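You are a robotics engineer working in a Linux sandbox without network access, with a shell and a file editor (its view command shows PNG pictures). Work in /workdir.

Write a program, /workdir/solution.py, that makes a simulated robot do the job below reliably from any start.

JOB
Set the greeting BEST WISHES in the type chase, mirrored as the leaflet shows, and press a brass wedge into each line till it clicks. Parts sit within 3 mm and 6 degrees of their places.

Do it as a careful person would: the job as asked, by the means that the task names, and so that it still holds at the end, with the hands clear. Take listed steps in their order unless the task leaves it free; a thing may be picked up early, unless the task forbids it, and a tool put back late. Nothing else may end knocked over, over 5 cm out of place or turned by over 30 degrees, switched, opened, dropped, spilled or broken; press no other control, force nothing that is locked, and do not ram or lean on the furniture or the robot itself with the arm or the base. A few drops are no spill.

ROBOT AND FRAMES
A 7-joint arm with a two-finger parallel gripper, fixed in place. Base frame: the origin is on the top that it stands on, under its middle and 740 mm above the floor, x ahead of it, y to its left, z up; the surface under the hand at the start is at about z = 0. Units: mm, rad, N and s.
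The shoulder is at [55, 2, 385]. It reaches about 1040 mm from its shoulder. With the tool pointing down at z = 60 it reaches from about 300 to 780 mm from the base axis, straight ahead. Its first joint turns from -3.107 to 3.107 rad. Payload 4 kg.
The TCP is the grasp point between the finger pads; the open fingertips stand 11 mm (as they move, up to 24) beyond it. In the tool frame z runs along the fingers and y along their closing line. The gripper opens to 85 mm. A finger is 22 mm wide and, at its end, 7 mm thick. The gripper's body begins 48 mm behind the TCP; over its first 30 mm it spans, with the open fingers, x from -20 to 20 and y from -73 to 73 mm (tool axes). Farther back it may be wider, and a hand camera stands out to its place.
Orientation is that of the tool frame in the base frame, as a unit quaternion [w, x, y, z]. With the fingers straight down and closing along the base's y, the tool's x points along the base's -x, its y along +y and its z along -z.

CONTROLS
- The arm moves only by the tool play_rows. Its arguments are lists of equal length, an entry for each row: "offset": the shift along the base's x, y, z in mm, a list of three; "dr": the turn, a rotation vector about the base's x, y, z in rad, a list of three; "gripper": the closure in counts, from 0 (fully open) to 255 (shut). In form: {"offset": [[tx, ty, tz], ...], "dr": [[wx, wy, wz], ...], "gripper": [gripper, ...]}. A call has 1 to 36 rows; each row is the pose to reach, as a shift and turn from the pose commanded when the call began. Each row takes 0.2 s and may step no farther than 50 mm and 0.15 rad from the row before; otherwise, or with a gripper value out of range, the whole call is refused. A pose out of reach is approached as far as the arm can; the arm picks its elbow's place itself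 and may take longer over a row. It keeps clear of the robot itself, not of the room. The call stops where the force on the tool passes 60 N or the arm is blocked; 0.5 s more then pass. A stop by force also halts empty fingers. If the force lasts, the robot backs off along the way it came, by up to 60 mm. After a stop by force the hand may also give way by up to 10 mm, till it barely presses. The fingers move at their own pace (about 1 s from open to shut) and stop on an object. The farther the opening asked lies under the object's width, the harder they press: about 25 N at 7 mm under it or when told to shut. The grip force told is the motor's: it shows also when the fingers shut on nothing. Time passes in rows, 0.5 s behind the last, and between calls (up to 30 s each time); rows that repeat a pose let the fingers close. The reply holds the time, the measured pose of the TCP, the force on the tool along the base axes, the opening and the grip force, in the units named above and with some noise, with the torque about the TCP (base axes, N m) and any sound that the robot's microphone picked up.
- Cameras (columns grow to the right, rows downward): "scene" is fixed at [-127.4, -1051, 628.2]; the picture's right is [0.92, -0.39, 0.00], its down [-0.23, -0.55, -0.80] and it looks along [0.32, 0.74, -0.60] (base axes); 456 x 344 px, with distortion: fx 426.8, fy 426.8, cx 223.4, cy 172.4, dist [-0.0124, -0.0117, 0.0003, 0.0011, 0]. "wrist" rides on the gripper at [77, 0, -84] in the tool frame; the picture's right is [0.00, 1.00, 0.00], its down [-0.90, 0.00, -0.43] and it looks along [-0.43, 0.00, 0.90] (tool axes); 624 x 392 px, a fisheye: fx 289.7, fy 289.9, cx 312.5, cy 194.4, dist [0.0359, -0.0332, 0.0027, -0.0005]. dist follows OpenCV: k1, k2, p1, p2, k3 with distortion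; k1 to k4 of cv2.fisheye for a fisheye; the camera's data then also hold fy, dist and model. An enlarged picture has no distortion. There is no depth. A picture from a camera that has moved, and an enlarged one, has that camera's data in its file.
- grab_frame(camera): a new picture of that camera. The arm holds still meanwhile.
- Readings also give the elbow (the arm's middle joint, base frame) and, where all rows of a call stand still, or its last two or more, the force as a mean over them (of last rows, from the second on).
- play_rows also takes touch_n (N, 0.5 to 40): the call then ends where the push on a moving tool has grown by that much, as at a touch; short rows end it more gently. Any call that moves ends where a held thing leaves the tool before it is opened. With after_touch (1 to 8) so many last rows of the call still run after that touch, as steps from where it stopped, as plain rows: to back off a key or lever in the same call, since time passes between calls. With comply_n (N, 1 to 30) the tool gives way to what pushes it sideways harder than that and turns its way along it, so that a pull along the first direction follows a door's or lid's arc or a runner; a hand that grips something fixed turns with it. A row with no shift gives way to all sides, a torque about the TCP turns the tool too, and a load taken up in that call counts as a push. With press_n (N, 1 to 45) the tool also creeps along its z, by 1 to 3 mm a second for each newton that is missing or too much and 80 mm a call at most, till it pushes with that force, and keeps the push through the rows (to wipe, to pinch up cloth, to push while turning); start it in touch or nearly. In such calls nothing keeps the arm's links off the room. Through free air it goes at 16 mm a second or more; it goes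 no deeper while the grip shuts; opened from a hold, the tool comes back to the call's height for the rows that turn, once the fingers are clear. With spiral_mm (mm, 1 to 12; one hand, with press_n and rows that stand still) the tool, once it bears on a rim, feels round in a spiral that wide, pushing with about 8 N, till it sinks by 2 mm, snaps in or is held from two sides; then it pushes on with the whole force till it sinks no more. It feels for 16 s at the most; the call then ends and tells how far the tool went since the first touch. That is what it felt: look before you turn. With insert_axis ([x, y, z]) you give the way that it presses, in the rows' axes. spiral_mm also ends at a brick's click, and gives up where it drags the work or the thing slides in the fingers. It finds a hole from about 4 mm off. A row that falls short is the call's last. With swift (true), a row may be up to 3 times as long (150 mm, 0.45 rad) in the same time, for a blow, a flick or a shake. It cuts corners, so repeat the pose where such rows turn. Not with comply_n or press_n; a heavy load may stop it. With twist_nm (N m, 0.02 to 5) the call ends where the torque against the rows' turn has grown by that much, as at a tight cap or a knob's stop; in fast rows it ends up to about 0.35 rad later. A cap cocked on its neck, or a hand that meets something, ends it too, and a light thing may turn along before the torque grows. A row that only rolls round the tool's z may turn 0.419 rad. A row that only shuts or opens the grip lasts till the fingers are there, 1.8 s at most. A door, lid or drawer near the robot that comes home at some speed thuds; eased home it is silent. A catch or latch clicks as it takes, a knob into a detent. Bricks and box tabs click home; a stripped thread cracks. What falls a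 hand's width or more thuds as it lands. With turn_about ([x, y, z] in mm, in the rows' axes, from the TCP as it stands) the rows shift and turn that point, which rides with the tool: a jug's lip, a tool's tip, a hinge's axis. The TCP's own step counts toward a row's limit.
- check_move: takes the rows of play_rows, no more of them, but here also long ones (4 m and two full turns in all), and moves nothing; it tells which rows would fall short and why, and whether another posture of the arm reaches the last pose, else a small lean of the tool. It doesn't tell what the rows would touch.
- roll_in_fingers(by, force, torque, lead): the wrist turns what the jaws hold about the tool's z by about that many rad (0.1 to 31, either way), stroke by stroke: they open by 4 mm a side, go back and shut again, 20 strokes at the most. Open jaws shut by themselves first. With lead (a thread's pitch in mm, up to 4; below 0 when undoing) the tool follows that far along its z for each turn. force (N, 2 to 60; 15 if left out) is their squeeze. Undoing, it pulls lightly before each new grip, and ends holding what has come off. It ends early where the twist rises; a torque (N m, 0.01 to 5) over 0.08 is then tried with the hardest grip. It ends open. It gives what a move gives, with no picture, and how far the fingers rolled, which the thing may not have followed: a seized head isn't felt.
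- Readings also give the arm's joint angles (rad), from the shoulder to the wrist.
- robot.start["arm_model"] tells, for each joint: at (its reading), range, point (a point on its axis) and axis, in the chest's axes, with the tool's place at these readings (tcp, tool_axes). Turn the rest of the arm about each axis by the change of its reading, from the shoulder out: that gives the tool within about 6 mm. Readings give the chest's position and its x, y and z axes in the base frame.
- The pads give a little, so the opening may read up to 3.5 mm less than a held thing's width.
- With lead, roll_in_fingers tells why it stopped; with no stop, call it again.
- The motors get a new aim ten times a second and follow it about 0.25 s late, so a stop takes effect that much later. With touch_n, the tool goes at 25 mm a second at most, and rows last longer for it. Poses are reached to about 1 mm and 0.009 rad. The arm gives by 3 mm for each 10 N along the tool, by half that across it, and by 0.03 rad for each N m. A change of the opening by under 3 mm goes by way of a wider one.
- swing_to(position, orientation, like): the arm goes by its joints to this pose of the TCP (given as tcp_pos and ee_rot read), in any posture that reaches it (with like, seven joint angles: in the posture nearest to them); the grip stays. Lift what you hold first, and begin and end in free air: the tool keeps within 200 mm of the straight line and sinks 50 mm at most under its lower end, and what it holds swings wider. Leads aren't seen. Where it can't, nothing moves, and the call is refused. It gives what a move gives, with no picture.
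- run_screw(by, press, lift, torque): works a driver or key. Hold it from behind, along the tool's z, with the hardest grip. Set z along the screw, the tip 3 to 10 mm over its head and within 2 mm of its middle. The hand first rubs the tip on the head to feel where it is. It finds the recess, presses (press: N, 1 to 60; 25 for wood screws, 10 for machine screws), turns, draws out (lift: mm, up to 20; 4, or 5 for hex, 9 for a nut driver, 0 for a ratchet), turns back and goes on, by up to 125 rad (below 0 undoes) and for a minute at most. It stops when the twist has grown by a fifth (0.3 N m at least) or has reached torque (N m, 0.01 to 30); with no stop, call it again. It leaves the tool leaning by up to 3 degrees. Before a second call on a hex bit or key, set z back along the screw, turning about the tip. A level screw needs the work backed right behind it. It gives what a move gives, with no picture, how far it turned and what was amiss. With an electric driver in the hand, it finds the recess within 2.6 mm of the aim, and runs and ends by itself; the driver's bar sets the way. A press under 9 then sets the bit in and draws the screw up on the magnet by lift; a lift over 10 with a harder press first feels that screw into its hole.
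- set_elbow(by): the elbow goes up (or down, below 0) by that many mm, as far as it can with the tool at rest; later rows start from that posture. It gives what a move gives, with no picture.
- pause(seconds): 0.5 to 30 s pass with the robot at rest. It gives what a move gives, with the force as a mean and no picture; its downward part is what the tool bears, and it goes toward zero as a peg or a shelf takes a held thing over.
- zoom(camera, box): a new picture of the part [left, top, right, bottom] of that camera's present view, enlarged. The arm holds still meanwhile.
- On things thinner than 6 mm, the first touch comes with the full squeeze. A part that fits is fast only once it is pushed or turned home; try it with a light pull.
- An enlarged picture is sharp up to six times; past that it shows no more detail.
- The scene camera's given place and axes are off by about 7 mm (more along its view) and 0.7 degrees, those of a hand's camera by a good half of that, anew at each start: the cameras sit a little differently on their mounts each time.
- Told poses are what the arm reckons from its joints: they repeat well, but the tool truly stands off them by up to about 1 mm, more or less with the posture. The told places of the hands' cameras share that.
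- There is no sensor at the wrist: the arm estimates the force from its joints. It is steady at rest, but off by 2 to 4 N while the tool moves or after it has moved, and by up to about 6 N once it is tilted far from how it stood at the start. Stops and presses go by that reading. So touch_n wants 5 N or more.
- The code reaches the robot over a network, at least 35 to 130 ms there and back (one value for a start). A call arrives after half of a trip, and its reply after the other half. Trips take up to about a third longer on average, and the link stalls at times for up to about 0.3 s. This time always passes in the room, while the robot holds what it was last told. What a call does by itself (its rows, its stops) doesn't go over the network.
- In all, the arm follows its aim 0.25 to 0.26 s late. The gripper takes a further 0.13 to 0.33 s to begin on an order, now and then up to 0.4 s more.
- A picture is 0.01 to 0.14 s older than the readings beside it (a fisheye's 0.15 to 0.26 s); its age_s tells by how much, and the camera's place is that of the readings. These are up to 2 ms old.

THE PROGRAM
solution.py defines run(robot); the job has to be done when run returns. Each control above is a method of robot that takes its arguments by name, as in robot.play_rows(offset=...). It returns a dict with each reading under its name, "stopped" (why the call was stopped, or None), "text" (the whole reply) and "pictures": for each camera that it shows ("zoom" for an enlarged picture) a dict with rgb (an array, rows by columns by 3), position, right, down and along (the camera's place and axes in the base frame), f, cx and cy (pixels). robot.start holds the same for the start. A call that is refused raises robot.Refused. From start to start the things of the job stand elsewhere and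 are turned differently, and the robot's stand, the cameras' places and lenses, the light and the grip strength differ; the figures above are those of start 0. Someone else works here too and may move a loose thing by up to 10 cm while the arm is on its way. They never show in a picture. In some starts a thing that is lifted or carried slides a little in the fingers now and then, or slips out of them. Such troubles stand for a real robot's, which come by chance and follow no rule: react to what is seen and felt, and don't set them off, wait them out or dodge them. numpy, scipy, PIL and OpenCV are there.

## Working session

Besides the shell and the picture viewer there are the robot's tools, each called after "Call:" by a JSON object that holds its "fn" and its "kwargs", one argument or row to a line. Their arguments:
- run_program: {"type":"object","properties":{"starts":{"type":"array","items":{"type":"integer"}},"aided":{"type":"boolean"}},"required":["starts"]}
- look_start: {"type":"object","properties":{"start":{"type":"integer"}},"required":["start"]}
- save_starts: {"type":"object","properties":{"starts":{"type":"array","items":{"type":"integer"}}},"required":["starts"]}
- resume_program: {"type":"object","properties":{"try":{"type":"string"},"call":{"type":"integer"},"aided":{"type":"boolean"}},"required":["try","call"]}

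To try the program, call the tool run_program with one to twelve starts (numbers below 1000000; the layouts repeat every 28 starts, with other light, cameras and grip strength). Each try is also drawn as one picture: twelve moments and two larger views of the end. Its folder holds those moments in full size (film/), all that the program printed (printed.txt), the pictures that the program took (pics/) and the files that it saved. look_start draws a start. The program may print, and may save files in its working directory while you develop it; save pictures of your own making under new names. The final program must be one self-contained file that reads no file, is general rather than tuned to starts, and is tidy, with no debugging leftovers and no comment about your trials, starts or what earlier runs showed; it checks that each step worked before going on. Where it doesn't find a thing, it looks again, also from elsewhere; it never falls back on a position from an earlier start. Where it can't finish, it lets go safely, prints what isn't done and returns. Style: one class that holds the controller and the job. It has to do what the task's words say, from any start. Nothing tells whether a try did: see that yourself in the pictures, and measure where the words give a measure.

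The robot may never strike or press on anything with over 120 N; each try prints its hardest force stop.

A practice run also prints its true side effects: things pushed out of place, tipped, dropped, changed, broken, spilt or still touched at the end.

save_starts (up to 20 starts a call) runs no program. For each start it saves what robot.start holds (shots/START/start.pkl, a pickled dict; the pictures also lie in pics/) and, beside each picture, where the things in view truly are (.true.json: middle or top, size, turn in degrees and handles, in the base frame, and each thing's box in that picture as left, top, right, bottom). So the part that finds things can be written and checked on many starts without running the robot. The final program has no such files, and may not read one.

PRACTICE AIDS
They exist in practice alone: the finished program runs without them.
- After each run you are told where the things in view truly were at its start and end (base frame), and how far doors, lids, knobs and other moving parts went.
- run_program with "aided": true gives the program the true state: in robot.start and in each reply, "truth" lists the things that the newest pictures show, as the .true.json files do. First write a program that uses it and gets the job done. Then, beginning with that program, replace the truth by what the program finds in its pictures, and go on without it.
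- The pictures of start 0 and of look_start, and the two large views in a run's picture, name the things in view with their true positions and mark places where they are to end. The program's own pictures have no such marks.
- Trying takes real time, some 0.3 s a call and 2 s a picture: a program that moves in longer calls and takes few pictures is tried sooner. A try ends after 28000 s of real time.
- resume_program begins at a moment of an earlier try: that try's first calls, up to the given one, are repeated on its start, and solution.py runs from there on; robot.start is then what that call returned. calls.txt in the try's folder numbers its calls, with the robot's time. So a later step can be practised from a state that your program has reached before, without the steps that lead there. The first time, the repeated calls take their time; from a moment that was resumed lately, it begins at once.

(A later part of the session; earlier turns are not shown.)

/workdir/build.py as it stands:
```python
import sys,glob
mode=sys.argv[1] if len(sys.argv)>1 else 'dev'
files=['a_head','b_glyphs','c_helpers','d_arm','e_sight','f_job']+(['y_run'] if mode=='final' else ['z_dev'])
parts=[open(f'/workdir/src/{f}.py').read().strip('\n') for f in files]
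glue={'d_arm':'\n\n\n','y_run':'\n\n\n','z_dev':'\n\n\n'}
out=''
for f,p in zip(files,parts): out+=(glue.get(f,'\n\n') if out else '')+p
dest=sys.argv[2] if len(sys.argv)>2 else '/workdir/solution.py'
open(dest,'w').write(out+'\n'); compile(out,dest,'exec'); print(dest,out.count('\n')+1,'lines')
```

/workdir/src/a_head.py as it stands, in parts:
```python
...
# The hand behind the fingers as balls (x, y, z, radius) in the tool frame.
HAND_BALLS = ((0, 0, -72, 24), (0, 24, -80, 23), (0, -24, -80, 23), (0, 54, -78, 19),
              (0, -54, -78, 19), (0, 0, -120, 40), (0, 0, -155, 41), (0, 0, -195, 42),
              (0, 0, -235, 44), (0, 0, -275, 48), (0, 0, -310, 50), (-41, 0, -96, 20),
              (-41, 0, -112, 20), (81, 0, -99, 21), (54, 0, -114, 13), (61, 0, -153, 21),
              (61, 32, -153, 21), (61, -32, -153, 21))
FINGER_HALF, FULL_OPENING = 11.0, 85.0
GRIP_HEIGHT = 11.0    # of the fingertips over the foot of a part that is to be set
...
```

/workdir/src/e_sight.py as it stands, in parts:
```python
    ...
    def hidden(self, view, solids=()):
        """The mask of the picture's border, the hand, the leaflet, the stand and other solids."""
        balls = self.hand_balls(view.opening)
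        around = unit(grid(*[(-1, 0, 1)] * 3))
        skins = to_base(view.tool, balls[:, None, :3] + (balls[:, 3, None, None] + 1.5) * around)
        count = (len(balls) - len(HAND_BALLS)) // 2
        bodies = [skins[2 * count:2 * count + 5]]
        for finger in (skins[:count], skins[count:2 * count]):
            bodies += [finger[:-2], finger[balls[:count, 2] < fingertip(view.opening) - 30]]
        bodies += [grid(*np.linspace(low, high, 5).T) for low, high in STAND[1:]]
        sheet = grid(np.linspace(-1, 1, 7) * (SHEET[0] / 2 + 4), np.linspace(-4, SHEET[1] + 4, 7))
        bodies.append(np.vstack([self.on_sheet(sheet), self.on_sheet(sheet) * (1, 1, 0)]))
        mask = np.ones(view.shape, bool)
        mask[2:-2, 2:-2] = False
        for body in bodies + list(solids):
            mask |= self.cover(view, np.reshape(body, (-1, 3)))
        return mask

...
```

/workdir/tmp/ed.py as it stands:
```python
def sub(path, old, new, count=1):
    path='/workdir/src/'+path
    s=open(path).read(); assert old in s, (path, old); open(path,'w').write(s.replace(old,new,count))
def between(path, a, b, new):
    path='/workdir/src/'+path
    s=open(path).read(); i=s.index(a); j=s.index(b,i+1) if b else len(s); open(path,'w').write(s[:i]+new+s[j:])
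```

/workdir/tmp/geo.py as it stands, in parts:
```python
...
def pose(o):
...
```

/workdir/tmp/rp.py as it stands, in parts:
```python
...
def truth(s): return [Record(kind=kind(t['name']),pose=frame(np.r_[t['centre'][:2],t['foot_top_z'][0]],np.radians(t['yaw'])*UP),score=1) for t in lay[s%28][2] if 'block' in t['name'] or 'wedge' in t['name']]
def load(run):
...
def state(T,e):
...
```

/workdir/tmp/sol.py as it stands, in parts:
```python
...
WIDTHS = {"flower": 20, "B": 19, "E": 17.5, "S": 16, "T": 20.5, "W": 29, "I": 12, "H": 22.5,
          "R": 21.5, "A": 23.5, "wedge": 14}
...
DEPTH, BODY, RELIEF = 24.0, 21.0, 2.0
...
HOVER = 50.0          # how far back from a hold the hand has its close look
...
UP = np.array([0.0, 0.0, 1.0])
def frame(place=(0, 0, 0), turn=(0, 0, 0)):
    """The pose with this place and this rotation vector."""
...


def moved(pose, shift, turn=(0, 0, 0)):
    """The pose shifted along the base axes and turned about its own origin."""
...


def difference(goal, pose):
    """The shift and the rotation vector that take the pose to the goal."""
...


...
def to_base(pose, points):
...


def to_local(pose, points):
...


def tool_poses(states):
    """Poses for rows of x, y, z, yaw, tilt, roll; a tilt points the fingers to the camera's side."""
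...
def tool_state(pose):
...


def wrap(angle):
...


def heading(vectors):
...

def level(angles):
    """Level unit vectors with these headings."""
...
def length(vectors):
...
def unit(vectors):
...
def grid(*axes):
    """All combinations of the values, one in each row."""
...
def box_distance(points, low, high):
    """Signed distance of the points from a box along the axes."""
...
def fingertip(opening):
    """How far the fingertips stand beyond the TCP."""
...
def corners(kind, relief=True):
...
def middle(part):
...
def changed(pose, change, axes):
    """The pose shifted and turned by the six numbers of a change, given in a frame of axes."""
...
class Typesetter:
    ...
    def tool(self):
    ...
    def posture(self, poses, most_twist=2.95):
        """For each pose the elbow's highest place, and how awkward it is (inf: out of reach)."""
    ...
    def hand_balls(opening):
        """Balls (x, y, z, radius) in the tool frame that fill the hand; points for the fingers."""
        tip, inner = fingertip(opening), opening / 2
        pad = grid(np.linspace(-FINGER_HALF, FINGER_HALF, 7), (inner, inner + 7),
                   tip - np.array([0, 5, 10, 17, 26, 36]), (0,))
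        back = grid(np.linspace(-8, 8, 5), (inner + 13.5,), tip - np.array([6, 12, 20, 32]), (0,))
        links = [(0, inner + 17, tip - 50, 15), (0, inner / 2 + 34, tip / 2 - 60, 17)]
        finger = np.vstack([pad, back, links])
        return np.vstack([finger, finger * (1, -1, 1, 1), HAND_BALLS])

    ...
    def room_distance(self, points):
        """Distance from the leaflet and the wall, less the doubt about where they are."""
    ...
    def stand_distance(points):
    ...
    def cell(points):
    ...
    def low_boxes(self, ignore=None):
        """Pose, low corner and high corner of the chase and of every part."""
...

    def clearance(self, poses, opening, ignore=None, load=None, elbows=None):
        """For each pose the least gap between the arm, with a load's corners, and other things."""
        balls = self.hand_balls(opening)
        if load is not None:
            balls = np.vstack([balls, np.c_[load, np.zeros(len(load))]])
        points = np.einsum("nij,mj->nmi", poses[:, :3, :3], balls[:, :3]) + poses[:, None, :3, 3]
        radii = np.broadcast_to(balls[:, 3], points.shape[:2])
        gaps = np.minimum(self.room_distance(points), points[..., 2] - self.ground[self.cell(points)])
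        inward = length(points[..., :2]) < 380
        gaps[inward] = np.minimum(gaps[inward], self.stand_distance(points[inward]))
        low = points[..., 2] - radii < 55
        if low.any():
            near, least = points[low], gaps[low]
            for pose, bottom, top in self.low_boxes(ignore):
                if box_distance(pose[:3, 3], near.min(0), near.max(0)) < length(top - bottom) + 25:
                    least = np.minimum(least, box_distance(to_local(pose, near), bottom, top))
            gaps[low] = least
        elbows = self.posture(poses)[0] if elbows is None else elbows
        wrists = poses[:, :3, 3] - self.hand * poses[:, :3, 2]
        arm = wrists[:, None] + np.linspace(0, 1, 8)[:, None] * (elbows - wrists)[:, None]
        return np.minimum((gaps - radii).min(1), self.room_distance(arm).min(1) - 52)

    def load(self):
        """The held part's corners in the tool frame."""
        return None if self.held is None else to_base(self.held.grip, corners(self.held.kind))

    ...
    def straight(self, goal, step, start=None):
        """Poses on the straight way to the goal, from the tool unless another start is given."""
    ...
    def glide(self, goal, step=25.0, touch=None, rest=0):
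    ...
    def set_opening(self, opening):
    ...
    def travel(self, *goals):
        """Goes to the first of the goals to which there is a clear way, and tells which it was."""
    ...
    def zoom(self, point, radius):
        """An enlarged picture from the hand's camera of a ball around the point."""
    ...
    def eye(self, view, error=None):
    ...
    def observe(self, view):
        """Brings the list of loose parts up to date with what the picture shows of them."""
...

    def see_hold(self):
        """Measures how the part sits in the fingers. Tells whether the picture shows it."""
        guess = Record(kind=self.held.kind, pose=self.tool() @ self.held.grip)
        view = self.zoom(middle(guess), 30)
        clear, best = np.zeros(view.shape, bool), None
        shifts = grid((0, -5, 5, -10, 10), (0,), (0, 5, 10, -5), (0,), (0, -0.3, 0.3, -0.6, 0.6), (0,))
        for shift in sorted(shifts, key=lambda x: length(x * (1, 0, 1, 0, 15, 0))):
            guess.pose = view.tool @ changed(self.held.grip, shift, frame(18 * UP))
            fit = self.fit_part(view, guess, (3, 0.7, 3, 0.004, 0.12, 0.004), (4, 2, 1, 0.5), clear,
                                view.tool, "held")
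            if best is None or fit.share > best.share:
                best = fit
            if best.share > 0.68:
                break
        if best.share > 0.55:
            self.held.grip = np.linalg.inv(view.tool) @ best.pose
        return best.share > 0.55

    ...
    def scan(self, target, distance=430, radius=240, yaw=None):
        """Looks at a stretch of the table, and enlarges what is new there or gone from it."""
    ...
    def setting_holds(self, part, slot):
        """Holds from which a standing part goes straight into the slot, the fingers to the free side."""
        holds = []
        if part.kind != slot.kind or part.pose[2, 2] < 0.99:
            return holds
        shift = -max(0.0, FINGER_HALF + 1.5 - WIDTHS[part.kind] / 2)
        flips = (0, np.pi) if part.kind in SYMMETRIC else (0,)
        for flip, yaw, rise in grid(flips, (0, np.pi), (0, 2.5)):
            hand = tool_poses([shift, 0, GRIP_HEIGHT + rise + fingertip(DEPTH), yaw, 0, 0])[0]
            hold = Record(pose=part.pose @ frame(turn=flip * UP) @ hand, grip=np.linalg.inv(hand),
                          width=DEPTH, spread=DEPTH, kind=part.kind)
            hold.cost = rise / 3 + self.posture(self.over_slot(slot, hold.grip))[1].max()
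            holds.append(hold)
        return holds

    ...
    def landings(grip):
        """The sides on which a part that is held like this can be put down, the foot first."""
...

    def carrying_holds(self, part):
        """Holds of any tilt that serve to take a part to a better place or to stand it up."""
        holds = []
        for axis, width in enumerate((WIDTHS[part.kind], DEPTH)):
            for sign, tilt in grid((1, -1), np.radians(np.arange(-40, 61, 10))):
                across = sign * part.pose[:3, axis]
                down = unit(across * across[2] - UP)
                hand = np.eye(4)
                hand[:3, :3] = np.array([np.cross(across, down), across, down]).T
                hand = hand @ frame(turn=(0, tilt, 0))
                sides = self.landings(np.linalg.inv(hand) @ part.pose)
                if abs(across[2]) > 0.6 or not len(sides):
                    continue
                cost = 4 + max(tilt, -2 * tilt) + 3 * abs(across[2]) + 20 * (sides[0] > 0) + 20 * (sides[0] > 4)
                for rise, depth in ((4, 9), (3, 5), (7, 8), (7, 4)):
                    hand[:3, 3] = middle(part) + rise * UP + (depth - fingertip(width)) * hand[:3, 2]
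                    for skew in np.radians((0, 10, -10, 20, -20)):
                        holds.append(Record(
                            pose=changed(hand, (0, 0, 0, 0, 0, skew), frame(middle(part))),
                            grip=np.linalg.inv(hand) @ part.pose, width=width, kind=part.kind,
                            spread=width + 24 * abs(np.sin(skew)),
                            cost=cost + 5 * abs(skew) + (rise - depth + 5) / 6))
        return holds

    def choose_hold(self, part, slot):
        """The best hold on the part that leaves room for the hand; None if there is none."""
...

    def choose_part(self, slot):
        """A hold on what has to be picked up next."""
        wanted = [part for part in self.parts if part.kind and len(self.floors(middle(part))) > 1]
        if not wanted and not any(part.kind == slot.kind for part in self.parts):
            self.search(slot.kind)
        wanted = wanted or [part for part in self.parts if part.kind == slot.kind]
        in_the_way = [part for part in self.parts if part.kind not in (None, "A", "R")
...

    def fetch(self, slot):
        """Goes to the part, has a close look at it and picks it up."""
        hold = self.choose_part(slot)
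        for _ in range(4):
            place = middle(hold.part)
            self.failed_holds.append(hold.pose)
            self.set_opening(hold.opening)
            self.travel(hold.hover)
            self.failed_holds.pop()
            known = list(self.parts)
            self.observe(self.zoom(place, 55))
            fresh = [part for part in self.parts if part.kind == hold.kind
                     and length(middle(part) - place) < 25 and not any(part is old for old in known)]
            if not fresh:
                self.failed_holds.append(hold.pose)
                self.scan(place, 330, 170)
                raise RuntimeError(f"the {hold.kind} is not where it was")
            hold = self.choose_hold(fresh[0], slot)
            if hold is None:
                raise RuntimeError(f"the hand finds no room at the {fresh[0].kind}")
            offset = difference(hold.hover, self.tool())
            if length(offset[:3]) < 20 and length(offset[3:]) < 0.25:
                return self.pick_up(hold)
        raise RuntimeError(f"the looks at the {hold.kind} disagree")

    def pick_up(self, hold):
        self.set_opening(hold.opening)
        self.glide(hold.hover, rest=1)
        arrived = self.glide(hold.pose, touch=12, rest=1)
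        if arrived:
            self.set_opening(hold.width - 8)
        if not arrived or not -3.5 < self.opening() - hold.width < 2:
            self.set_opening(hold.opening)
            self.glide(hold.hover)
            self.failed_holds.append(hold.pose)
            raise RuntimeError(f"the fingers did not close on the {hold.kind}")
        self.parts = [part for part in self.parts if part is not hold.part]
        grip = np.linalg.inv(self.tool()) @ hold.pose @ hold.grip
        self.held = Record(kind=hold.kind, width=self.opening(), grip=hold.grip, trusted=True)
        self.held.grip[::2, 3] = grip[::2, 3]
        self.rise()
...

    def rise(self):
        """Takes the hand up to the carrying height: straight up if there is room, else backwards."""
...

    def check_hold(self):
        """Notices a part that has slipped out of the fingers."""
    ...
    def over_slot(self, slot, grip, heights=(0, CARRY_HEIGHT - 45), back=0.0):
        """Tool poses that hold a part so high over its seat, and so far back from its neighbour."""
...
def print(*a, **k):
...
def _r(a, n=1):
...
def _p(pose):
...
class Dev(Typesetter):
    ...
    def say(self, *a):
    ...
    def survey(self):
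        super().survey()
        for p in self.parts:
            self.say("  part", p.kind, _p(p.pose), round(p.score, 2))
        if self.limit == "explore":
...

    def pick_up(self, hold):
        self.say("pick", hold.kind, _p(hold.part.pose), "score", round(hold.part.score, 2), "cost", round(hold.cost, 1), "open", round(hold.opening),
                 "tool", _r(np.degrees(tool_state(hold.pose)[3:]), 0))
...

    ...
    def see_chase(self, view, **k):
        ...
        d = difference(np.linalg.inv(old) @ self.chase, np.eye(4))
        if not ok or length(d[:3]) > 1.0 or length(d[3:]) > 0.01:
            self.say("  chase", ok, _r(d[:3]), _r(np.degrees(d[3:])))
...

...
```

```bash
cd /workdir/tmp && cat > feas2.py <<'EOF'
from rp import *
runs=sys.argv[1:] or ['009_start3','009_start9','009_start11']+[f'010_start{s}' for s in (35,16,19,21,25,27)]
for run in runs:
    s=int(run.split('start')[1]); T,L=load(run); state(T,L[-1]); T.parts=truth(s); out=[]; t0=time.time()
    for p in T.parts:
        slot=([q for q in T.slots if q.kind==p.kind]+[None])[0]
        if slot is None: continue
        h=T.choose_hold(p,slot); loc=R_(to_local(T.leaflet,p.pose[:3,3])[:2],0); r=round(length(p.pose[:2,3]-(55,0)))
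        if h is None: out.append(f"{p.kind} NONE {loc} r{r} yaw{np.degrees(wrap(heading(p.pose[:3,0])-heading(T.leaflet[:3,0]))):.0f}")
        elif h.cost>2.5: out.append(f"{p.kind} c{h.cost:.1f} t{np.degrees(tool_state(h.pose)[4]):.0f} o{h.opening-h.width:.0f} {loc} r{r}")
    bad=[]
    for slot in T.slots:
        for yaw in (0,np.pi):
            grip=np.linalg.inv(tool_poses([0,0,35,yaw,0,0])[0]); P=T.over_slot(slot,grip)
            if not np.isfinite(T.posture(P)[1]).all() or T.clearance(P,30).min()<=0: bad.append((slot.number,round(yaw)))
    print(s,'base',R_(to_local(T.leaflet,(55,0,0))[:2],0),'; '.join(out),'bad',bad,round(time.time()-t0,1))
EOF
python3 feas2.py
```

```text
3 base [-502.0, -410.0] B NONE [244.0, 28.0] r866 yaw4; E c5.5 t-20 o16 [-245.0, 64.0] r540; W c2.5 t-0 o16 [-363.0, -20.0] r415; wedge c4.3 t10 o16 [189.0, -145.0] r741 bad [] 1.8
9 base [-344.0, -424.0] E c4.6 t10 o16 [-283.0, 60.0] r488; S c6.8 t50 o20 [265.0, 64.0] r781; H c2.6 t-0 o16 [-180.0, -32.0] r425; wedge c5.5 t30 o16 [-172.0, -334.0] r194 bad [] 1.7
11 base [-432.0, -307.0] flower c5.6 t-20 o16 [-265.0, -128.0] r245; B c4.6 t10 o16 [316.0, -211.0] r754; W c6.0 t-0 o16 [-130.0, -120.0] r355; H c5.4 t-20 o16 [-351.0, -107.0] r217; E NONE [262.0, 109.0] r810 yaw136 bad [(7, 3), (8, 3), (9, 3), (10, 3), (11, 3), (12, 3), (13, 3)] 2.8
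35 base [-456.0, -393.0] B NONE [248.0, 7.0] r810 yaw-133; T c2.8 t-0 o6 [-339.0, -149.0] r271; wedge c4.9 t10 o16 [219.0, -77.0] r745 bad [] 1.8
16 base [546.0, -431.0] E c5.0 t20 o16 [-173.0, -151.0] r771; T c5.7 t50 o16 [-359.0, -264.0] r919; S c2.6 t-0 o16 [166.0, -212.0] r438; H c7.0 t20 o16 [-154.0, -61.0] r792 bad [] 1.7
19 base [-351.0, -491.0] H c4.8 t10 o16 [-172.0, -204.0] r339; E NONE [256.0, 109.0] r854 yaw21 bad [] 1.5
21 base [-463.0, -436.0] S c2.6 t-0 o16 [-60.0, -98.0] r526; flower c10.2 t50 o14 [294.0, -19.0] r865; wedge c8.5 t30 o24 [318.0, -125.0] r841 bad [] 1.8
25 base [-455.0, -447.0] B c4.2 t10 o16 [215.0, -162.0] r728; W c5.1 t30 o16 [-250.0, 38.0] r527; E c5.2 t30 o16 [326.0, -362.0] r785; wedge NONE [253.0, 32.0] r854 yaw158 bad [] 1.4
27 base [-439.0, -385.0] S c5.7 t10 o16 [280.0, -247.0] r733; T c4.9 t-10 o16 [-275.0, 65.0] r479; flower c5.7 t40 o16 [324.0, 62.0] r885; E NONE [255.0, 72.0] r831 yaw-148 bad [] 1.6
```

```bash
cd /workdir/tmp && python3 - <<'EOF'
from ed import *
between('f_job.py','    def carrying_holds','    def choose_part','''    def carrying_holds(self, part, skews, rolls):
        """Holds of any tilt that serve to take a part to a better place or to stand it up.

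        The hand may be askew or lean sideways; the closing fingers then turn the part square.
        """
        holds = []
        for axis, sign, tilt in itertools.product((0, 1), (1, -1), np.radians(np.arange(-40, 61, 10))):
            across, width = sign * part.pose[:3, axis], (WIDTHS[part.kind], DEPTH)[axis]
            down = unit(across * across[2] - UP)
            axes = frame(middle(part))
            axes[:3, :3] = np.array([np.cross(across, down), across, down]).T
            hand = axes @ frame(turn=(0, tilt, 0))
            sides = self.landings(np.linalg.inv(hand) @ part.pose)
            if abs(across[2]) > 0.6 or not len(sides):
                continue
            cost = 4 + max(tilt, -2 * tilt) + 3 * abs(across[2]) + 20 * (sides[0] > 0) + 20 * (sides[0] > 4)
            turns = [(skew, roll, changed(np.eye(4), (0, 0, 0, 0, 0, skew), axes)
                      @ changed(np.eye(4), (0, 0, 0, roll, 0, 0), axes))
                     for skew, roll in np.radians(grid(skews, rolls))]
            for rise, depth in ((4, 9), (3, 5), (7, 8), (7, 4)):
                hand[:3, 3] = middle(part) + rise * UP + (depth - fingertip(width)) * hand[:3, 2]
                grip = np.linalg.inv(hand) @ part.pose
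                holds += [Record(pose=turn @ hand, grip=grip, width=width,
                                 spread=width + 20 * abs(skew) + 12 * abs(roll),
                                 cost=cost + 5 * abs(skew) + 9 * abs(roll) + (rise - depth + 5) / 6)
                          for skew, roll, turn in turns]
        return holds

    def best_hold(self, part, holds):
        """The best of the holds that the arm reaches and that leave room for the hand, if any."""
        if not holds:
            return None
        poses = np.array([hold.pose for hold in holds])
        costs = np.array([hold.cost for hold in holds])
        costs += np.maximum(self.posture(poses)[1], self.posture(poses @ frame(-HOVER * UP))[1])
        costs += 0.15 * abs(wrap(heading(poses[:, :3, 1]) - heading(self.tool()[:3, 1])))
        for failed in self.failed_holds:
            apart = (poses - failed)[:, :3] * (30, 30, 30, 1)
            costs += 3 * (length(apart.reshape(len(poses), -1)) < 9)
        best = Record(cost=np.inf)
        for index in np.argsort(costs):
            if costs[index] >= best.cost:
                break
            hold = holds[index]
            room = self.clearance(hold.pose[None], hold.width, part)[0] + 0.5
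            for play in (16, 10, 6) if room > 1 else ():
                way = np.array([hold.pose @ frame(-back * UP) for back in (0, 8, 18, 32, HOVER)])
                gap = min(room, self.clearance(way, hold.spread + play, part).min())
                cost = costs[index] + (16 - play) / 12 + max(0, 4 - gap) / 2
                if gap > 1 and cost < best.cost:
                    best = Record(pose=hold.pose, grip=hold.grip.copy(), width=hold.width, cost=cost,
                                  opening=hold.spread + play, hover=way[-1], part=part, kind=part.kind)
        return best if np.isfinite(best.cost) else None

    def choose_hold(self, part, slot):
        """A hold on the part, as plain as the room around it allows; None if there is none."""
        hold = self.best_hold(part, self.setting_holds(part, slot))
        if hold is None or hold.cost > 4:
            hold = self.best_hold(part, self.setting_holds(part, slot)
                                  + self.carrying_holds(part, (0, -10, 10, -20, 20), (0,)))
        if hold is None or hold.cost > 9:
            hold = self.best_hold(part, self.setting_holds(part, slot) + self.carrying_holds(
                part, np.arange(-32, 33, 8), np.arange(-32, 33, 8)))
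        return hold

''')
sub('f_job.py','width=DEPTH, spread=DEPTH, kind=part.kind)','width=DEPTH, spread=DEPTH)')
EOF
cd ..; python3 build.py dev tmp/sol.py; cd tmp
sed -i 's/elif h.cost>2.5: out.append(f"{p.kind} c{h.cost:.1f} t{np.degrees(tool_state(h.pose)\[4\]):.0f}/elif h.cost>7: out.append(f"{p.kind} c{h.cost:.1f} t{R_(np.degrees(tool_state(h.pose)[4:]),0)} turn{R_(np.degrees(difference(h.pose@h.grip,p.pose)[3:]),0)} reach{length(h.pose[:3,3]-T.hand*h.pose[:3,2]-T.shoulder):.0f}/' feas2.py; python3 feas2.py; python3 -c "
from rp import *
T,L=load('010_start19'); print(T.upper_arm,T.forearm,T.hand)"
```

```text
tmp/sol.py 1831 lines
3 base [-502.0, -410.0] B c14.2 t[9.0, 24.0] turn[-3.0, -24.0, -24.0] reach727 o29 [244.0, 28.0] r866 bad [] 1.9
9 base [-344.0, -424.0]  bad [] 0.3
11 base [-432.0, -307.0] E NONE [262.0, 109.0] r810 yaw136 bad [(7, 3), (8, 3), (9, 3), (10, 3), (11, 3), (12, 3), (13, 3)] 3.0
35 base [-456.0, -393.0] B c8.5 t[30.0, 9.0] turn[6.0, -5.0, -0.0] reach675 o8 [248.0, 7.0] r810 bad [] 1.6
16 base [546.0, -431.0] H c7.0 t[20.0, 0.0] turn[-0.0, -0.0, -0.0] reach704 o16 [-154.0, -61.0] r792 bad [] 0.3
19 base [-351.0, -491.0] E NONE [256.0, 109.0] r854 yaw21 bad [] 2.1
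21 base [-463.0, -436.0] flower c8.3 t[40.0, -10.0] turn[-7.0, 4.0, -0.0] reach684 o18 [294.0, -19.0] r865; wedge c8.5 t[30.0, 0.0] turn[-0.0, -0.0, -20.0] reach687 o23 [318.0, -125.0] r841 bad [] 0.7
25 base [-455.0, -447.0] wedge c10.1 t[59.0, 16.0] turn[8.0, -2.0, 8.0] reach717 o20 [253.0, 32.0] r854 bad [] 1.2
27 base [-439.0, -385.0] E c14.2 t[9.0, 24.0] turn[6.0, -23.0, -32.0] reach715 o32 [255.0, 72.0] r831 bad [] 2.6
420.8128443857198 314.47155674241833 309.50046849722213
```

```bash
cd /workdir/tmp && python3 - <<'EOF'
from ed import *
sub('a_head.py','''HAND_BALLS = ((0, 0, -72, 24), (0, 24, -80, 23), (0, -24, -80, 23), (0, 54, -78, 19),
              (0, -54, -78, 19), (0, 0, -120, 40), (0, 0, -155, 41), (0, 0, -195, 42),
              (0, 0, -235, 44), (0, 0, -275, 48), (0, 0, -310, 50), (-41, 0, -96, 20),
              (-41, 0, -112, 20), (81, 0, -99, 21), (54, 0, -114, 13), (61, 0, -153, 21),
              (61, 32, -153, 21), (61, -32, -153, 21))''','''HAND_BALLS = ((0, 0, -72, 24), (0, 24, -80, 23), (0, -24, -80, 23), (0, 0, -120, 40),
              (0, 0, -155, 41), (0, 0, -195, 42), (0, 0, -235, 44), (0, 0, -275, 48),
              (0, 0, -310, 50), (-41, 0, -96, 20), (-41, 0, -112, 20), (81, 0, -99, 21),
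              (54, 0, -114, 13), (61, 0, -153, 21), (61, 32, -153, 21), (61, -32, -153, 21))''')
sub('d_arm.py','''        links = [(0, inner + 17, tip - 50, 15), (0, inner / 2 + 34, tip / 2 - 60, 17)]
''','''        links = [(0, inner + 17, tip - 50, 15), (0, inner / 2 + 36, tip / 2 - 60, 16),
                 (0, inner / 7 + 54, -inner / 2 - 63, 13)]
''')
sub('e_sight.py','bodies = [skins[2 * count:2 * count + 5]]','bodies = [skins[2 * count:2 * count + 3]]')
sub('e_sight.py','finger[:-2]','finger[:-3]')
EOF
cd ..; python3 build.py dev tmp/sol.py; cd tmp; cat > t12.py <<'EOF'
from rp import *
for run,loc in (('009_start11',(262,109)),('010_start19',(256,109)),('009_start3',(244,28)),('010_start27',(255,72))):
    s=int(run.split('start')[1]); T,L=load(run); state(T,L[-1]); T.parts=truth(s)
    p=min(T.parts,key=lambda p:length(to_local(T.leaflet,p.pose[:3,3])[:2]-loc)); ly=heading(T.leaflet[:3,0])
    G=grid(range(0,360,8),range(-20,71,6),range(-44,45,4)); st=np.c_[np.zeros((len(G),3)),np.radians(G)]; st[:,3]+=ly
    P=tool_poses(st); P[:,:3,3]=middle(p)+3*UP-fingertip(20)*P[:,:3,2]
    ok=np.isfinite(T.posture(P)[1]); G,P=G[ok],P[ok]
    T.ground[:]=-20; c=np.concatenate([T.clearance(P[i:i+500],36,p) for i in range(0,len(P),500)])
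    inc=np.degrees(np.arcsin(abs(P[:,2,1]))); cd=(np.degrees(heading(P[:,:3,1])-ly))%180
    print(s,'yaw',round(np.degrees(heading(p.pose[:3,0])-ly)%90))
    for m in (1,-3):
        out=[]
        for d in range(0,180,15):
            k=np.flatnonzero((c>m)&(cd>=d)&(cd<d+15))
            if len(k): i=k[inc[k].argmin()]; out.append(f"{cd[i]:.0f}:inc{inc[i]:.0f} t{G[i,1]:.0f} r{G[i,2]:.0f}")
        print('  ',m,out)
EOF
python3 t12.py
```

```text
tmp/sol.py 1831 lines
11 yaw 46
   1 ['117:inc34 t16 r36', '124:inc34 t-20 r-36']
   -3 ['50:inc37 t-20 r40', '61:inc42 t-14 r44', '80:inc44 t-2 r44', '93:inc40 t4 r40', '116:inc31 t16 r32', '121:inc23 t16 r24', '138:inc38 t28 r44']
19 yaw 21
   1 ['56:inc41 t-20 r44', '74:inc43 t-8 r44', '82:inc44 t4 r-44', '102:inc43 t-8 r-44', '112:inc35 t-14 r-36', '121:inc42 t16 r44']
   -3 ['50:inc40 t22 r-44', '63:inc39 t-14 r40', '83:inc40 t4 r-40', '100:inc36 t-8 r-36', '116:inc31 t16 r32', '134:inc40 t22 r44']
3 yaw 4
   1 ['57:inc32 t-2 r32', '70:inc24 t10 r24', '79:inc28 t10 r28', '96:inc35 t-14 r-36', '115:inc37 t22 r40', '122:inc38 t28 r44']
   -3 ['44:inc28 t4 r-28', '54:inc24 t10 r24', '64:inc19 t16 r20', '76:inc23 t-14 r-24', '90:inc27 t16 r28', '113:inc33 t22 r36', '125:inc31 t28 r36']
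27 yaw 32
   1 ['45:inc37 t22 r-40', '51:inc34 t16 r-36', '65:inc28 t-2 r28', '90:inc24 t-8 r-24', '95:inc28 t10 r28', '111:inc38 t16 r40']
   -3 ['44:inc34 t-20 r36', '54:inc28 t-8 r28', '68:inc28 t4 r28', '86:inc24 t10 r24', '94:inc20 t10 r20', '116:inc31 t16 r32', '124:inc34 t-20 r-36']
```

```bash
cd /workdir/tmp && python3 - <<'EOF'
from ed import *
sub('f_job.py','''                                  opening=hold.spread + play, hover=way[-1], part=part, kind=part.kind)
        return best if np.isfinite(best.cost) else None
''','''                                  opening=hold.spread + play, hover=way[-1], part=part, pull=None)
        return best if np.isfinite(best.cost) else None

    def raking_hold(self, part):
        """A way to draw the part out of a tight corner with the back of the shut fingers, if any."""
        body = to_base(part.pose, corners(part.kind, relief=False))
        choices = grid(range(0, 360, 10), range(-20, 31, 10), (-48, -40, -32, 32, 40, 48), (45, 70, 95, 120))
        poses = tool_poses(np.c_[np.zeros((len(choices), 3)), np.radians(choices[:, :3])])
        backs = -poses[:, :3, 1] * np.sign(poses[:, 2:3, 1])
        ahead = unit(backs * (1, 1, 0))
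        gaps = ((middle(part) - body) @ ahead.T).max(0) + 6
        poses[:, :3, 3] = (np.r_[middle(part)[:2], body[:, 2].max()] - ahead * gaps[:, None]
                           - FINGER_BACK * backs - (fingertip(0) - 20) * poses[:, :3, 2])
        pulls = ahead * choices[:, 3:]
        ends = middle(part) + pulls
        costs = (self.posture(poses)[1] + abs(choices[:, 1:3]).sum(1) / 25 + length(ends - self.shoulder) / 30
                 - np.minimum(self.room_distance(ends), 80) / 15)
        for index in np.argsort(costs)[:np.isfinite(costs).sum()]:
            pose, back = poses[index], frame(-HOVER * UP)
            if self.clearance(pose[None], 0)[0] < 1:
                continue
            slide = np.array(self.straight(moved(pose, pulls[index]), 10, pose))
            way = np.array(self.straight(pose @ back, 10, pose) + [slide[-1] @ back])
            load = to_local(pose, np.vstack([body, body + 8 * unit(body - middle(part)) * (1, 1, 0)]) + 3 * UP)
            if (self.clearance(way, 0).min() > 1 and self.clearance(slide, 0, part, load).min() > 1
                    and np.isfinite(self.posture(np.vstack([way, slide]))[1]).all()):
                return Record(pose=pose, cost=RAKING_COST, opening=0, hover=pose @ back, part=part,
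                              pull=pulls[index])
        return None
''')
sub('f_job.py','''                part, np.arange(-32, 33, 8), np.arange(-32, 33, 8)))
        return hold
''','''                part, np.arange(-32, 33, 8), np.arange(-24, 25, 8)))
        if hold is None or RAKING_COST < hold.cost < 20:
            hold = self.raking_hold(part) or hold
        return hold
''')
sub('a_head.py','FINGER_HALF, FULL_OPENING = 11.0, 85.0','FINGER_HALF, FINGER_BACK, FULL_OPENING = 11.0, 13.5, 85.0\nRAKING_COST = 12.0    # a hold that is more awkward than this is worse than raking the part out')
sub('d_arm.py','(inner + 13.5,)','(inner + FINGER_BACK,)')
between('f_job.py','    def fetch','    def rise','''    def fetch(self, slot):
        """Goes to the part, has a close look at it and picks it up."""
        hold = self.choose_part(slot)
        for _ in range(4):
            kind, place = hold.part.kind, middle(hold.part)
            self.failed_holds.append(hold.pose)
            self.set_opening(hold.opening)
            self.travel(hold.hover)
            known = list(self.parts)
            self.observe(self.zoom(place, 55))
            fresh = [part for part in self.parts if part.kind == kind
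                     and length(middle(part) - place) < 25 and not any(part is old for old in known)]
            if not fresh:
                self.scan(place, 330, 170)
                raise RuntimeError(f"the {kind} is not where it was")
            self.failed_holds.pop()
            hold = self.choose_hold(fresh[0], slot)
            if hold is None:
                raise RuntimeError(f"the hand finds no room at the {kind}")
            offset = difference(hold.hover, self.tool())
            if length(offset[:3]) < 20 and length(offset[3:]) < 0.25:
                break
        else:
            self.set_opening(hold.opening)
            self.travel(hold.hover)
        self.set_opening(hold.opening)
        self.glide(hold.hover, rest=1)
        if not self.glide(hold.pose, touch=12, rest=1):
            self.give_up(hold)
        elif hold.pull is None:
            self.pick_up(hold)
        else:
            self.rake(hold)

    def give_up(self, hold):
        self.set_opening(hold.opening)
        self.glide(hold.hover)
        self.failed_holds.append(hold.pose)
        self.dropped.add(hold.part.kind)
        raise RuntimeError(f"the fingers did not get hold of the {hold.part.kind}")

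    def rake(self, hold):
        self.glide(moved(hold.pose, hold.pull), step=5, touch=15, rest=1)
        self.glide(self.tool() @ frame(-HOVER * UP))
        self.rise()
        self.dropped.add(hold.part.kind)
        self.fall = middle(hold.part) + hold.pull / 2

    def pick_up(self, hold):
        self.set_opening(hold.width - 8)
        if not -3.5 < self.opening() - hold.width < 2:
            self.give_up(hold)
        self.parts = [part for part in self.parts if part is not hold.part]
        grip = np.linalg.inv(self.tool()) @ hold.pose @ hold.grip
        self.held = Record(kind=hold.part.kind, width=self.opening(), grip=hold.grip, trusted=True)
        self.held.grip[::2, 3] = grip[::2, 3]
        self.rise()
        self.check_hold()

''')
sub('z_dev.py','self.say("pick", hold.kind,','self.say("pick", hold.part.kind,')
sub('z_dev.py','''    def see_hold(self):''','''    def rake(self, hold):
        self.say("rake", hold.part.kind, _p(hold.part.pose), "pull", _r(hold.pull), "tool", _r(np.degrees(tool_state(hold.pose)[3:]), 0))
        super().rake(hold)

    def see_hold(self):''')
sub('z_dev.py','''        if not ok or length(d[:3]) > 1.0 or''','''        if "scan" in traceback.extract_stack()[-2].name and length(d[:3]) < 6:
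            pass
        elif not ok or length(d[:3]) > 1.0 or''')
sub('z_dev.py','''        for p in self.parts:
            self.say("  part", p.kind, _p(p.pose), round(p.score, 2))''','''        self.say("parts", " ".join(f"{p.kind}:{p.score:.2f}" for p in self.parts))''')
EOF
cd ..; python3 build.py dev tmp/sol.py; cd tmp
sed -i 's/        elif h.cost>7:/        elif h.pull is not None: out.append(f"{p.kind} RAKE {loc} t{R_(np.degrees(tool_state(h.pose)[4:]),0)} pull {R_(h.pull@T.leaflet[:3,:2],0)}")\n        elif h.cost>7:/' feas2.py; python3 feas2.py
```

```text
tmp/sol.py 1882 lines
3 base [-502.0, -410.0] B c14.2 t[9.0, 24.0] turn[-3.0, -24.0, -24.0] reach727 o29 [244.0, 28.0] r866 bad [] 3.0
9 base [-344.0, -424.0]  bad [] 0.4
11 base [-432.0, -307.0] E NONE [262.0, 109.0] r810 yaw136 bad [(7, 3), (8, 3), (9, 3), (10, 3), (11, 3), (12, 3), (13, 3)] 4.0
35 base [-456.0, -393.0] B c8.5 t[30.0, 9.0] turn[6.0, -5.0, -0.0] reach675 o8 [248.0, 7.0] r810 bad [] 1.7
16 base [546.0, -431.0] H c7.0 t[20.0, 0.0] turn[-0.0, -0.0, -0.0] reach704 o16 [-154.0, -61.0] r792 bad [] 0.3
19 base [-351.0, -491.0] E NONE [256.0, 109.0] r854 yaw21 bad [] 2.6
21 base [-463.0, -436.0] flower c8.3 t[40.0, -10.0] turn[-7.0, 4.0, -0.0] reach684 o18 [294.0, -19.0] r865; wedge c8.5 t[30.0, 0.0] turn[-0.0, -0.0, -20.0] reach687 o23 [318.0, -125.0] r841 bad [] 0.8
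25 base [-455.0, -447.0] wedge c10.1 t[59.0, 16.0] turn[8.0, -2.0, 8.0] reach717 o20 [253.0, 32.0] r854 bad [] 1.3
27 base [-439.0, -385.0] E c14.2 t[9.0, 24.0] turn[6.0, -23.0, -32.0] reach715 o32 [255.0, 72.0] r831 bad [] 3.3
```

```bash
cd /workdir/tmp && cat > t13.py <<'EOF'
from rp import *
for run,loc in (('009_start11',(262,109)),('010_start19',(256,109)),('009_start3',(244,28)),('010_start27',(255,72))):
    s=int(run.split('start')[1]); T,L=load(run); state(T,L[-1]); T.parts=truth(s)
    part=min(T.parts,key=lambda p:length(to_local(T.leaflet,p.pose[:3,3])[:2]-loc))
    body = to_base(part.pose, corners(part.kind, relief=False))
    choices = grid(range(0, 360, 10), range(-20, 31, 10), (-48, -40, -32, 32, 40, 48), (70,))
    poses = tool_poses(np.c_[np.zeros((len(choices), 3)), np.radians(choices[:, :3])])
    backs = -poses[:, :3, 1] * np.sign(poses[:, 2:3, 1]); ahead = unit(backs * (1, 1, 0))
    gaps = ((middle(part) - body) @ ahead.T).max(0) + 6
    poses[:, :3, 3] = (np.r_[middle(part)[:2], body[:, 2].max()] - ahead * gaps[:, None] - FINGER_BACK * backs - (fingertip(0) - 20) * poses[:, :3, 2])
    ok=np.isfinite(T.posture(poses)[1]); P=poses[ok]; c=T.clearance(P,0); 
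    for i in np.argsort(-c)[:3]:
        b=T.hand_balls(0); pts=to_base(P[i],b[:,:3]); rd=T.room_distance(pts)-b[:,3]; gd=pts[:,2]-T.ground[T.cell(pts)]-b[:,3]
        print(s,ok.sum(),choices[ok][i],R_(ahead[ok][i]@T.leaflet[:3,:2],2),round(c[i],1),'room',R_(rd.min()),R_(b[rd.argmin()]),'ground',R_(gd.min()),R_(b[gd.argmin()]),T.ground[T.cell(pts[gd.argmin()])],'nopart',R_(T.clearance(P[i:i+1],0,part)))
EOF
python3 t13.py
```

```text
11 374 [220. -20.  32.  70.] [-0.86, -0.52] 4.5 room 5.3 [-41.0, 0.0, -112.0, 20.0] ground 4.5 [11.0, 7.0, 24.1, 0.0] 0.0 nopart [4.5]
11 374 [210. -20.  32.  70.] [-0.93, -0.36] 0.8 room 0.8 [0.0, 54.0, -63.0, 13.0] ground 4.5 [11.0, 7.0, 24.1, 0.0] 0.0 nopart [0.8]
11 374 [240. -20.  48.  70.] [-0.74, -0.67] -0.4 room -0.4 [-41.0, 0.0, -112.0, 20.0] ground 9.2 [11.0, 7.0, 24.1, 0.0] 0.0 nopart [-0.4]
19 261 [310. -20.  32.  70.] [-0.88, -0.48] -5.6 room -5.6 [-41.0, 0.0, -112.0, 20.0] ground 4.5 [11.0, 7.0, 24.1, 0.0] 0.0 nopart [-5.6]
19 261 [330. -20.  48.  70.] [-0.77, -0.64] -9.0 room -9.0 [-41.0, 0.0, -96.0, 20.0] ground 9.2 [11.0, 7.0, 24.1, 0.0] 0.0 nopart [-9.0]
19 261 [320. -20.  40.  70.] [-0.82, -0.57] -10.8 room -10.8 [-41.0, 0.0, -112.0, 20.0] ground 6.8 [11.0, 7.0, 24.1, 0.0] 0.0 nopart [-10.8]
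3 217 [ 20.  30. -32.  70.] [-1.0, -0.0] 3.8 room 5.3 [0.0, -36.0, -47.9, 16.0] ground 3.8 [-11.0, -7.0, 24.1, 0.0] 0.0 nopart [3.8]
3 217 [240.   0.  40.  70.] [-0.54, -0.84] 3.7 room 5.0 [0.0, 36.0, -47.9, 16.0] ground 9.9 [-11.0, 7.0, 24.1, 0.0] 0.0 nopart [5.0]
3 217 [220. -20.  40.  70.] [-0.93, -0.37] 2.5 room 7.5 [0.0, 36.0, -47.9, 16.0] ground 6.8 [11.0, 7.0, 24.1, 0.0] 0.0 nopart [6.8]
27 326 [240. -20.  48.  70.] [-0.77, -0.64] -0.3 room 3.8 [-41.0, 0.0, -96.0, 20.0] ground 9.2 [11.0, 7.0, 24.1, 0.0] 0.0 nopart [3.8]
27 326 [ 50.  30. -48.  70.] [-0.93, -0.37] -1.7 room -1.7 [81.0, 0.0, -99.0, 21.0] ground 8.1 [-11.0, -7.0, 24.1, 0.0] 0.0 nopart [-1.7]
27 326 [230. -20.  40.  70.] [-0.82, -0.57] -1.7 room -1.7 [-41.0, 0.0, -96.0, 20.0] ground 6.8 [11.0, 7.0, 24.1, 0.0] 0.0 nopart [-1.7]
```

```bash
cd /workdir/tmp && python3 - <<'EOF'
from ed import *
between('f_job.py','    def raking_hold','    def choose_hold','''    def pulls(self, part):
        """Free ways along the table on which a part gets out of a tight corner, the best first."""
        choices = grid(np.radians(np.arange(0, 360, 15)), (40, 60, 80, 100, 125))
        pulls = level(choices[:, 0]) * choices[:, 1:]
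        ends = middle(part) + pulls
        costs = length(ends - self.shoulder) / 60 - np.minimum(self.room_distance(ends), 100) / 15
        body = to_base(part.pose, corners(part.kind)) + 3 * UP
        body += 6 * unit((body - middle(part)) * (1, 1, 0))
        gaps = [self.gaps(body + np.linspace(0.2, 1, 12)[:, None, None] * pull, 0, part).min() for pull in pulls]
        return pulls[[index for index in np.argsort(costs) if gaps[index] > 0]]

    def dragging_hold(self, part):
        """A way to slide the part elsewhere with the shut fingers on its top, if there is one."""
        angles = np.radians(grid(range(0, 360, 10), range(-20, 61, 10), range(-48, 49, 12)))
        poses = tool_poses(np.c_[np.zeros((len(angles), 3)), angles])
        tips = grid((-FINGER_HALF, FINGER_HALF), (-7, 7), (fingertip(0),)) @ poses[:, :3, :3].transpose(0, 2, 1)
        weights = np.exp(-tips[..., 2:] / 1.5)
        lowest = np.c_[((tips * weights).sum(1) / weights.sum(1))[:, :2], tips[..., 2].min(1)]
        top = np.r_[middle(part)[:2], to_base(part.pose, corners(part.kind))[:, 2].max()]
        back = frame(-HOVER * UP)
        for pull in self.pulls(part)[:12]:
            poses[:, :3, 3] = top - 3 * unit(pull) - lowest
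            ends = poses + np.outer(np.r_[pull, 0], (0, 0, 0, 1))
            costs = np.max([self.posture(way)[1] for way in (poses, ends, poses @ back)], 0)
            costs += length(angles[:, 1:])
            within = np.flatnonzero(np.isfinite(costs))
            if not len(within):
                continue
            gaps = np.min([self.clearance(way[within], 0, part) for way in
                           (poses, (poses + ends) / 2, ends, poses @ back, ends @ back)], 0)
            if gaps.max() > 0:
                best = within[np.argmin(costs[within] + np.where(gaps > 0, np.maximum(10 - gaps, 0) / 3, np.inf))]
                return Record(pose=poses[best], cost=DRAGGING_COST, opening=0, part=part, pull=pull,
                              hover=poses[best] @ back)
        return None

''')
sub('f_job.py','''        if hold is None or RAKING_COST < hold.cost < 20:
            hold = self.raking_hold(part) or hold''','''        if hold is None or DRAGGING_COST < hold.cost < 20:
            hold = self.dragging_hold(part) or hold''')
sub('a_head.py','RAKING_COST = 12.0    # a hold that is more awkward than this is worse than raking the part out','DRAGGING_COST = 11.0  # a hold that is more awkward than this is worse than dragging the part')
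between('f_job.py','''        if not self.glide(hold.pose, touch=12, rest=1):''','    def give_up','''        if hold.pull is None:
            self.pick_up(hold)
        else:
            self.drag(hold)

''')
between('f_job.py','    def rake(','        self.parts = [part for part in self.parts if part is not hold.part]','''    def drag(self, hold):
        self.glide(moved(hold.pose, 6 * UP), touch=12, rest=1)
        self.glide(moved(hold.pose, -2 * UP), step=1.5, touch=8, rest=1)
        self.glide(moved(self.tool(), hold.pull - 1.5 * UP), step=5, touch=25, rest=1)
        self.play([moved(self.tool(), 8 * UP), *self.straight(self.tool() @ frame(-HOVER * UP), 25)])
        self.rise()
        self.dropped.add(hold.part.kind)
        self.failed_holds.append(hold.pose)
        self.fall = middle(hold.part) + hold.pull / 2

    def pick_up(self, hold):
        if not self.glide(hold.pose, touch=12, rest=1):
            self.give_up(hold)
        self.set_opening(hold.width - 8)
        if not -3.5 < self.opening() - hold.width < 2:
            self.give_up(hold)
''')
between('d_arm.py','    def clearance','    def load','''    def gaps(self, points, radii, ignore=None):
        """For each ball the gap to the nearest thing, but for a part that is to be ignored."""
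        gaps = np.minimum(self.room_distance(points), points[..., 2] - self.ground[self.cell(points)])
        inward = length(points[..., :2]) < 380
        gaps[inward] = np.minimum(gaps[inward], self.stand_distance(points[inward]))
        low = points[..., 2] - radii < 55
        if low.any():
            near, least = points[low], gaps[low]
            for pose, bottom, top in self.low_boxes(ignore):
                if box_distance(pose[:3, 3], near.min(0), near.max(0)) < length(top - bottom) + 25:
                    least = np.minimum(least, box_distance(to_local(pose, near), bottom, top))
            gaps[low] = least
        return gaps - radii

    def clearance(self, poses, opening, ignore=None, load=None, elbows=None):
        """For each pose the least gap between the arm, with a load's corners, and other things."""
        balls = self.hand_balls(opening)
        if load is not None:
            balls = np.vstack([balls, np.c_[load, np.zeros(len(load))]])
        points = balls[:, :3] @ poses[:, :3, :3].transpose(0, 2, 1) + poses[:, None, :3, 3]
        elbows = self.posture(poses)[0] if elbows is None else elbows
        wrists = poses[:, :3, 3] - self.hand * poses[:, :3, 2]
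        arm = wrists[:, None] + np.linspace(0, 1, 8)[:, None] * (elbows - wrists)[:, None]
        return np.minimum(self.gaps(points, balls[:, 3], ignore).min(1), self.room_distance(arm).min(1) - 52)

''')
sub('z_dev.py','''    def rake(self, hold):
        self.say("rake",''','''    def drag(self, hold):
        self.say("drag",''')
sub('z_dev.py','super().rake(hold)','super().drag(hold)')
EOF
cd ..; python3 build.py dev tmp/sol.py; cd tmp
sed -i 's/RAKE {loc}/DRAG gap {T.clearance(h.pose[None],0,p)[0]:.0f} {loc}/' feas2.py; python3 feas2.py 009_start3 009_start11 010_start19 010_start27
```

```text
tmp/sol.py 1897 lines
3 base [-502.0, -410.0] B DRAG gap 12 [244.0, 28.0] t[10.0, 48.0] pull [84.0, -54.0] bad [] 2.0
11 base [-432.0, -307.0] E DRAG gap 0 [262.0, 109.0] t[20.0, 48.0] pull [60.0, -53.0] bad [(7, 3), (8, 3), (9, 3), (10, 3), (11, 3), (12, 3), (13, 3)] 4.4
19 base [-351.0, -491.0] E DRAG gap 5 [256.0, 109.0] t[20.0, 48.0] pull [64.0, -108.0] bad [] 2.4
27 base [-439.0, -385.0] E DRAG gap 9 [255.0, 72.0] t[10.0, 48.0] pull [72.0, -70.0] bad [] 2.9
```

```bash
cd /workdir && python3 build.py dev
```

```text
/workdir/solution.py 1897 lines
```

Call:
{"fn": "run_program", "kwargs": {
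  "starts": [1,23]
}}

```text
start 1: the program ran to its end; ended at 549 s after 449 calls; force stops 0; side effects: none; picture: runs/011_start1/film.png
truly, at the start (base frame, mm): type chase middle [503.0, 209.0, 10.0], turned -48.0 degrees; flower block middle [696.0, 294.0, 16.0], turned 54.0 degrees; letter b block middle [506.0, 47.0, 12.0], turned 51.0 degrees; letter e block middle [660.0, 348.0, 16.0], turned 140.0 degrees; letter s block middle [473.0, 101.0, 12.0], turned -165.0 degrees; letter t block middle [588.0, 372.0, 16.0], turned -53.0 degrees; flower block middle [319.0, 171.0, 12.0], turned -153.0 degrees; letter w block middle [720.0, 350.0, 16.0], turned -142.0 degrees; letter i block middle [432.0, 134.0, 12.0], turned -84.0 degrees; letter s block middle [386.0, -160.0, 12.0], turned 15.0 degrees; letter h block middle [622.0, 105.0, 12.0], turned 49.0 degrees; letter e block middle [278.0, 44.0, 16.0], turned 57.0 degrees; letter s block middle [876.0, 173.0, 12.0], turned 89.0 degrees; brass wedge middle [624.0, 265.0, 15.0], turned -158.0 degrees; brass wedge middle [589.0, 60.0, 11.0], turned 106.0 degrees; greeting leaflet middle [708.0, -66.0, 133.0], turned -136.0 degrees
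truly, at the end (base frame, mm): type chase middle [503.0, 209.0, 10.0], turned -48.0 degrees; flower block middle [555.0, 184.0, 22.0], turned -48.0 degrees; letter b block middle [542.0, 198.0, 22.0], turned -48.0 degrees; letter e block middle [530.0, 212.0, 22.0], turned -48.0 degrees; letter s block middle [519.0, 224.0, 22.0], turned -48.0 degrees; letter t block middle [507.0, 238.0, 22.0], turned -48.0 degrees; flower block middle [493.0, 253.0, 22.0], turned 132.0 degrees; letter w block middle [519.0, 157.0, 22.0], turned -48.0 degrees; letter i block middle [506.0, 173.0, 22.0], turned 132.0 degrees; letter s block middle [496.0, 183.0, 22.0], turned -48.0 degrees; letter h block middle [483.0, 197.0, 22.0], turned -48.0 degrees; letter e block middle [470.0, 212.0, 22.0], turned -48.0 degrees; letter s block middle [458.0, 225.0, 22.0], turned -48.0 degrees; brass wedge middle [448.0, 237.0, 21.0], turned 132.0 degrees; brass wedge middle [481.0, 267.0, 21.0], turned 132.0 degrees; letter r block middle [396.0, 45.0, 16.0], turned -127.0 degrees
END setbacks 0 open 0

start 23: the program ran to its end; ended at 449 s after 395 calls; force stops 0; side effects: none; picture: runs/011_start23/film.png
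truly, at the start (base frame, mm): type chase middle [267.0, -269.0, 10.0], turned -177.0 degrees; flower block middle [400.0, -302.0, 12.0], turned -19.0 degrees; letter b block middle [128.0, -309.0, 12.0], turned -128.0 degrees; letter e block middle [351.0, 57.0, 12.0], turned -128.0 degrees; letter s block middle [39.0, -516.0, 12.0], turned 144.0 degrees; letter t block middle [502.0, 12.0, 12.0], turned -80.0 degrees; flower block middle [377.0, -552.0, 16.0], turned -59.0 degrees; letter w block middle [100.0, -411.0, 12.0], turned 73.0 degrees; letter i block middle [280.0, -542.0, 16.0], turned 153.0 degrees; letter s block middle [426.0, -559.0, 12.0], turned -176.0 degrees; letter h block middle [389.0, -139.0, 16.0], turned 179.0 degrees; letter e block middle [328.0, -584.0, 16.0], turned -158.0 degrees; letter s block middle [272.0, -106.0, 16.0], turned -17.0 degrees; brass wedge middle [442.0, -66.0, 11.0], turned -76.0 degrees; brass wedge middle [65.0, -622.0, 11.0], turned -95.0 degrees; letter r block middle [246.0, -500.0, 16.0], turned -83.0 degrees
truly, at the end (base frame, mm): type chase middle [267.0, -269.0, 10.0], turned -177.0 degrees; flower block middle [214.0, -294.0, 22.0], turned 3.0 degrees; letter b block middle [233.0, -293.0, 22.0], turned -177.0 degrees; letter e block middle [289.0, -245.0, 22.0], turned -176.0 degrees; letter s block middle [250.0, -248.0, 22.0], turned -177.0 degrees; letter t block middle [286.0, -290.0, 22.0], turned -177.0 degrees; flower block middle [307.0, -289.0, 22.0], turned 4.0 degrees; letter w block middle [216.0, -249.0, 22.0], turned -177.0 degrees; letter i block middle [236.0, -249.0, 22.0], turned -177.0 degrees; letter s block middle [268.0, -291.0, 22.0], turned -177.0 degrees; letter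 h block middle [269.0, -247.0, 22.0], turned -176.0 degrees; letter e block middle [251.0, -292.0, 22.0], turned -177.0 degrees; letter s block middle [306.0, -244.0, 22.0], turned -176.0 degrees; brass wedge middle [322.0, -243.0, 21.0], turned 3.0 degrees; brass wedge middle [325.0, -288.0, 21.0], turned 3.0 degrees; cream type tray middle [278.0, -90.0, 6.0], turned -90.0 degrees
END setbacks 0 open 0
```

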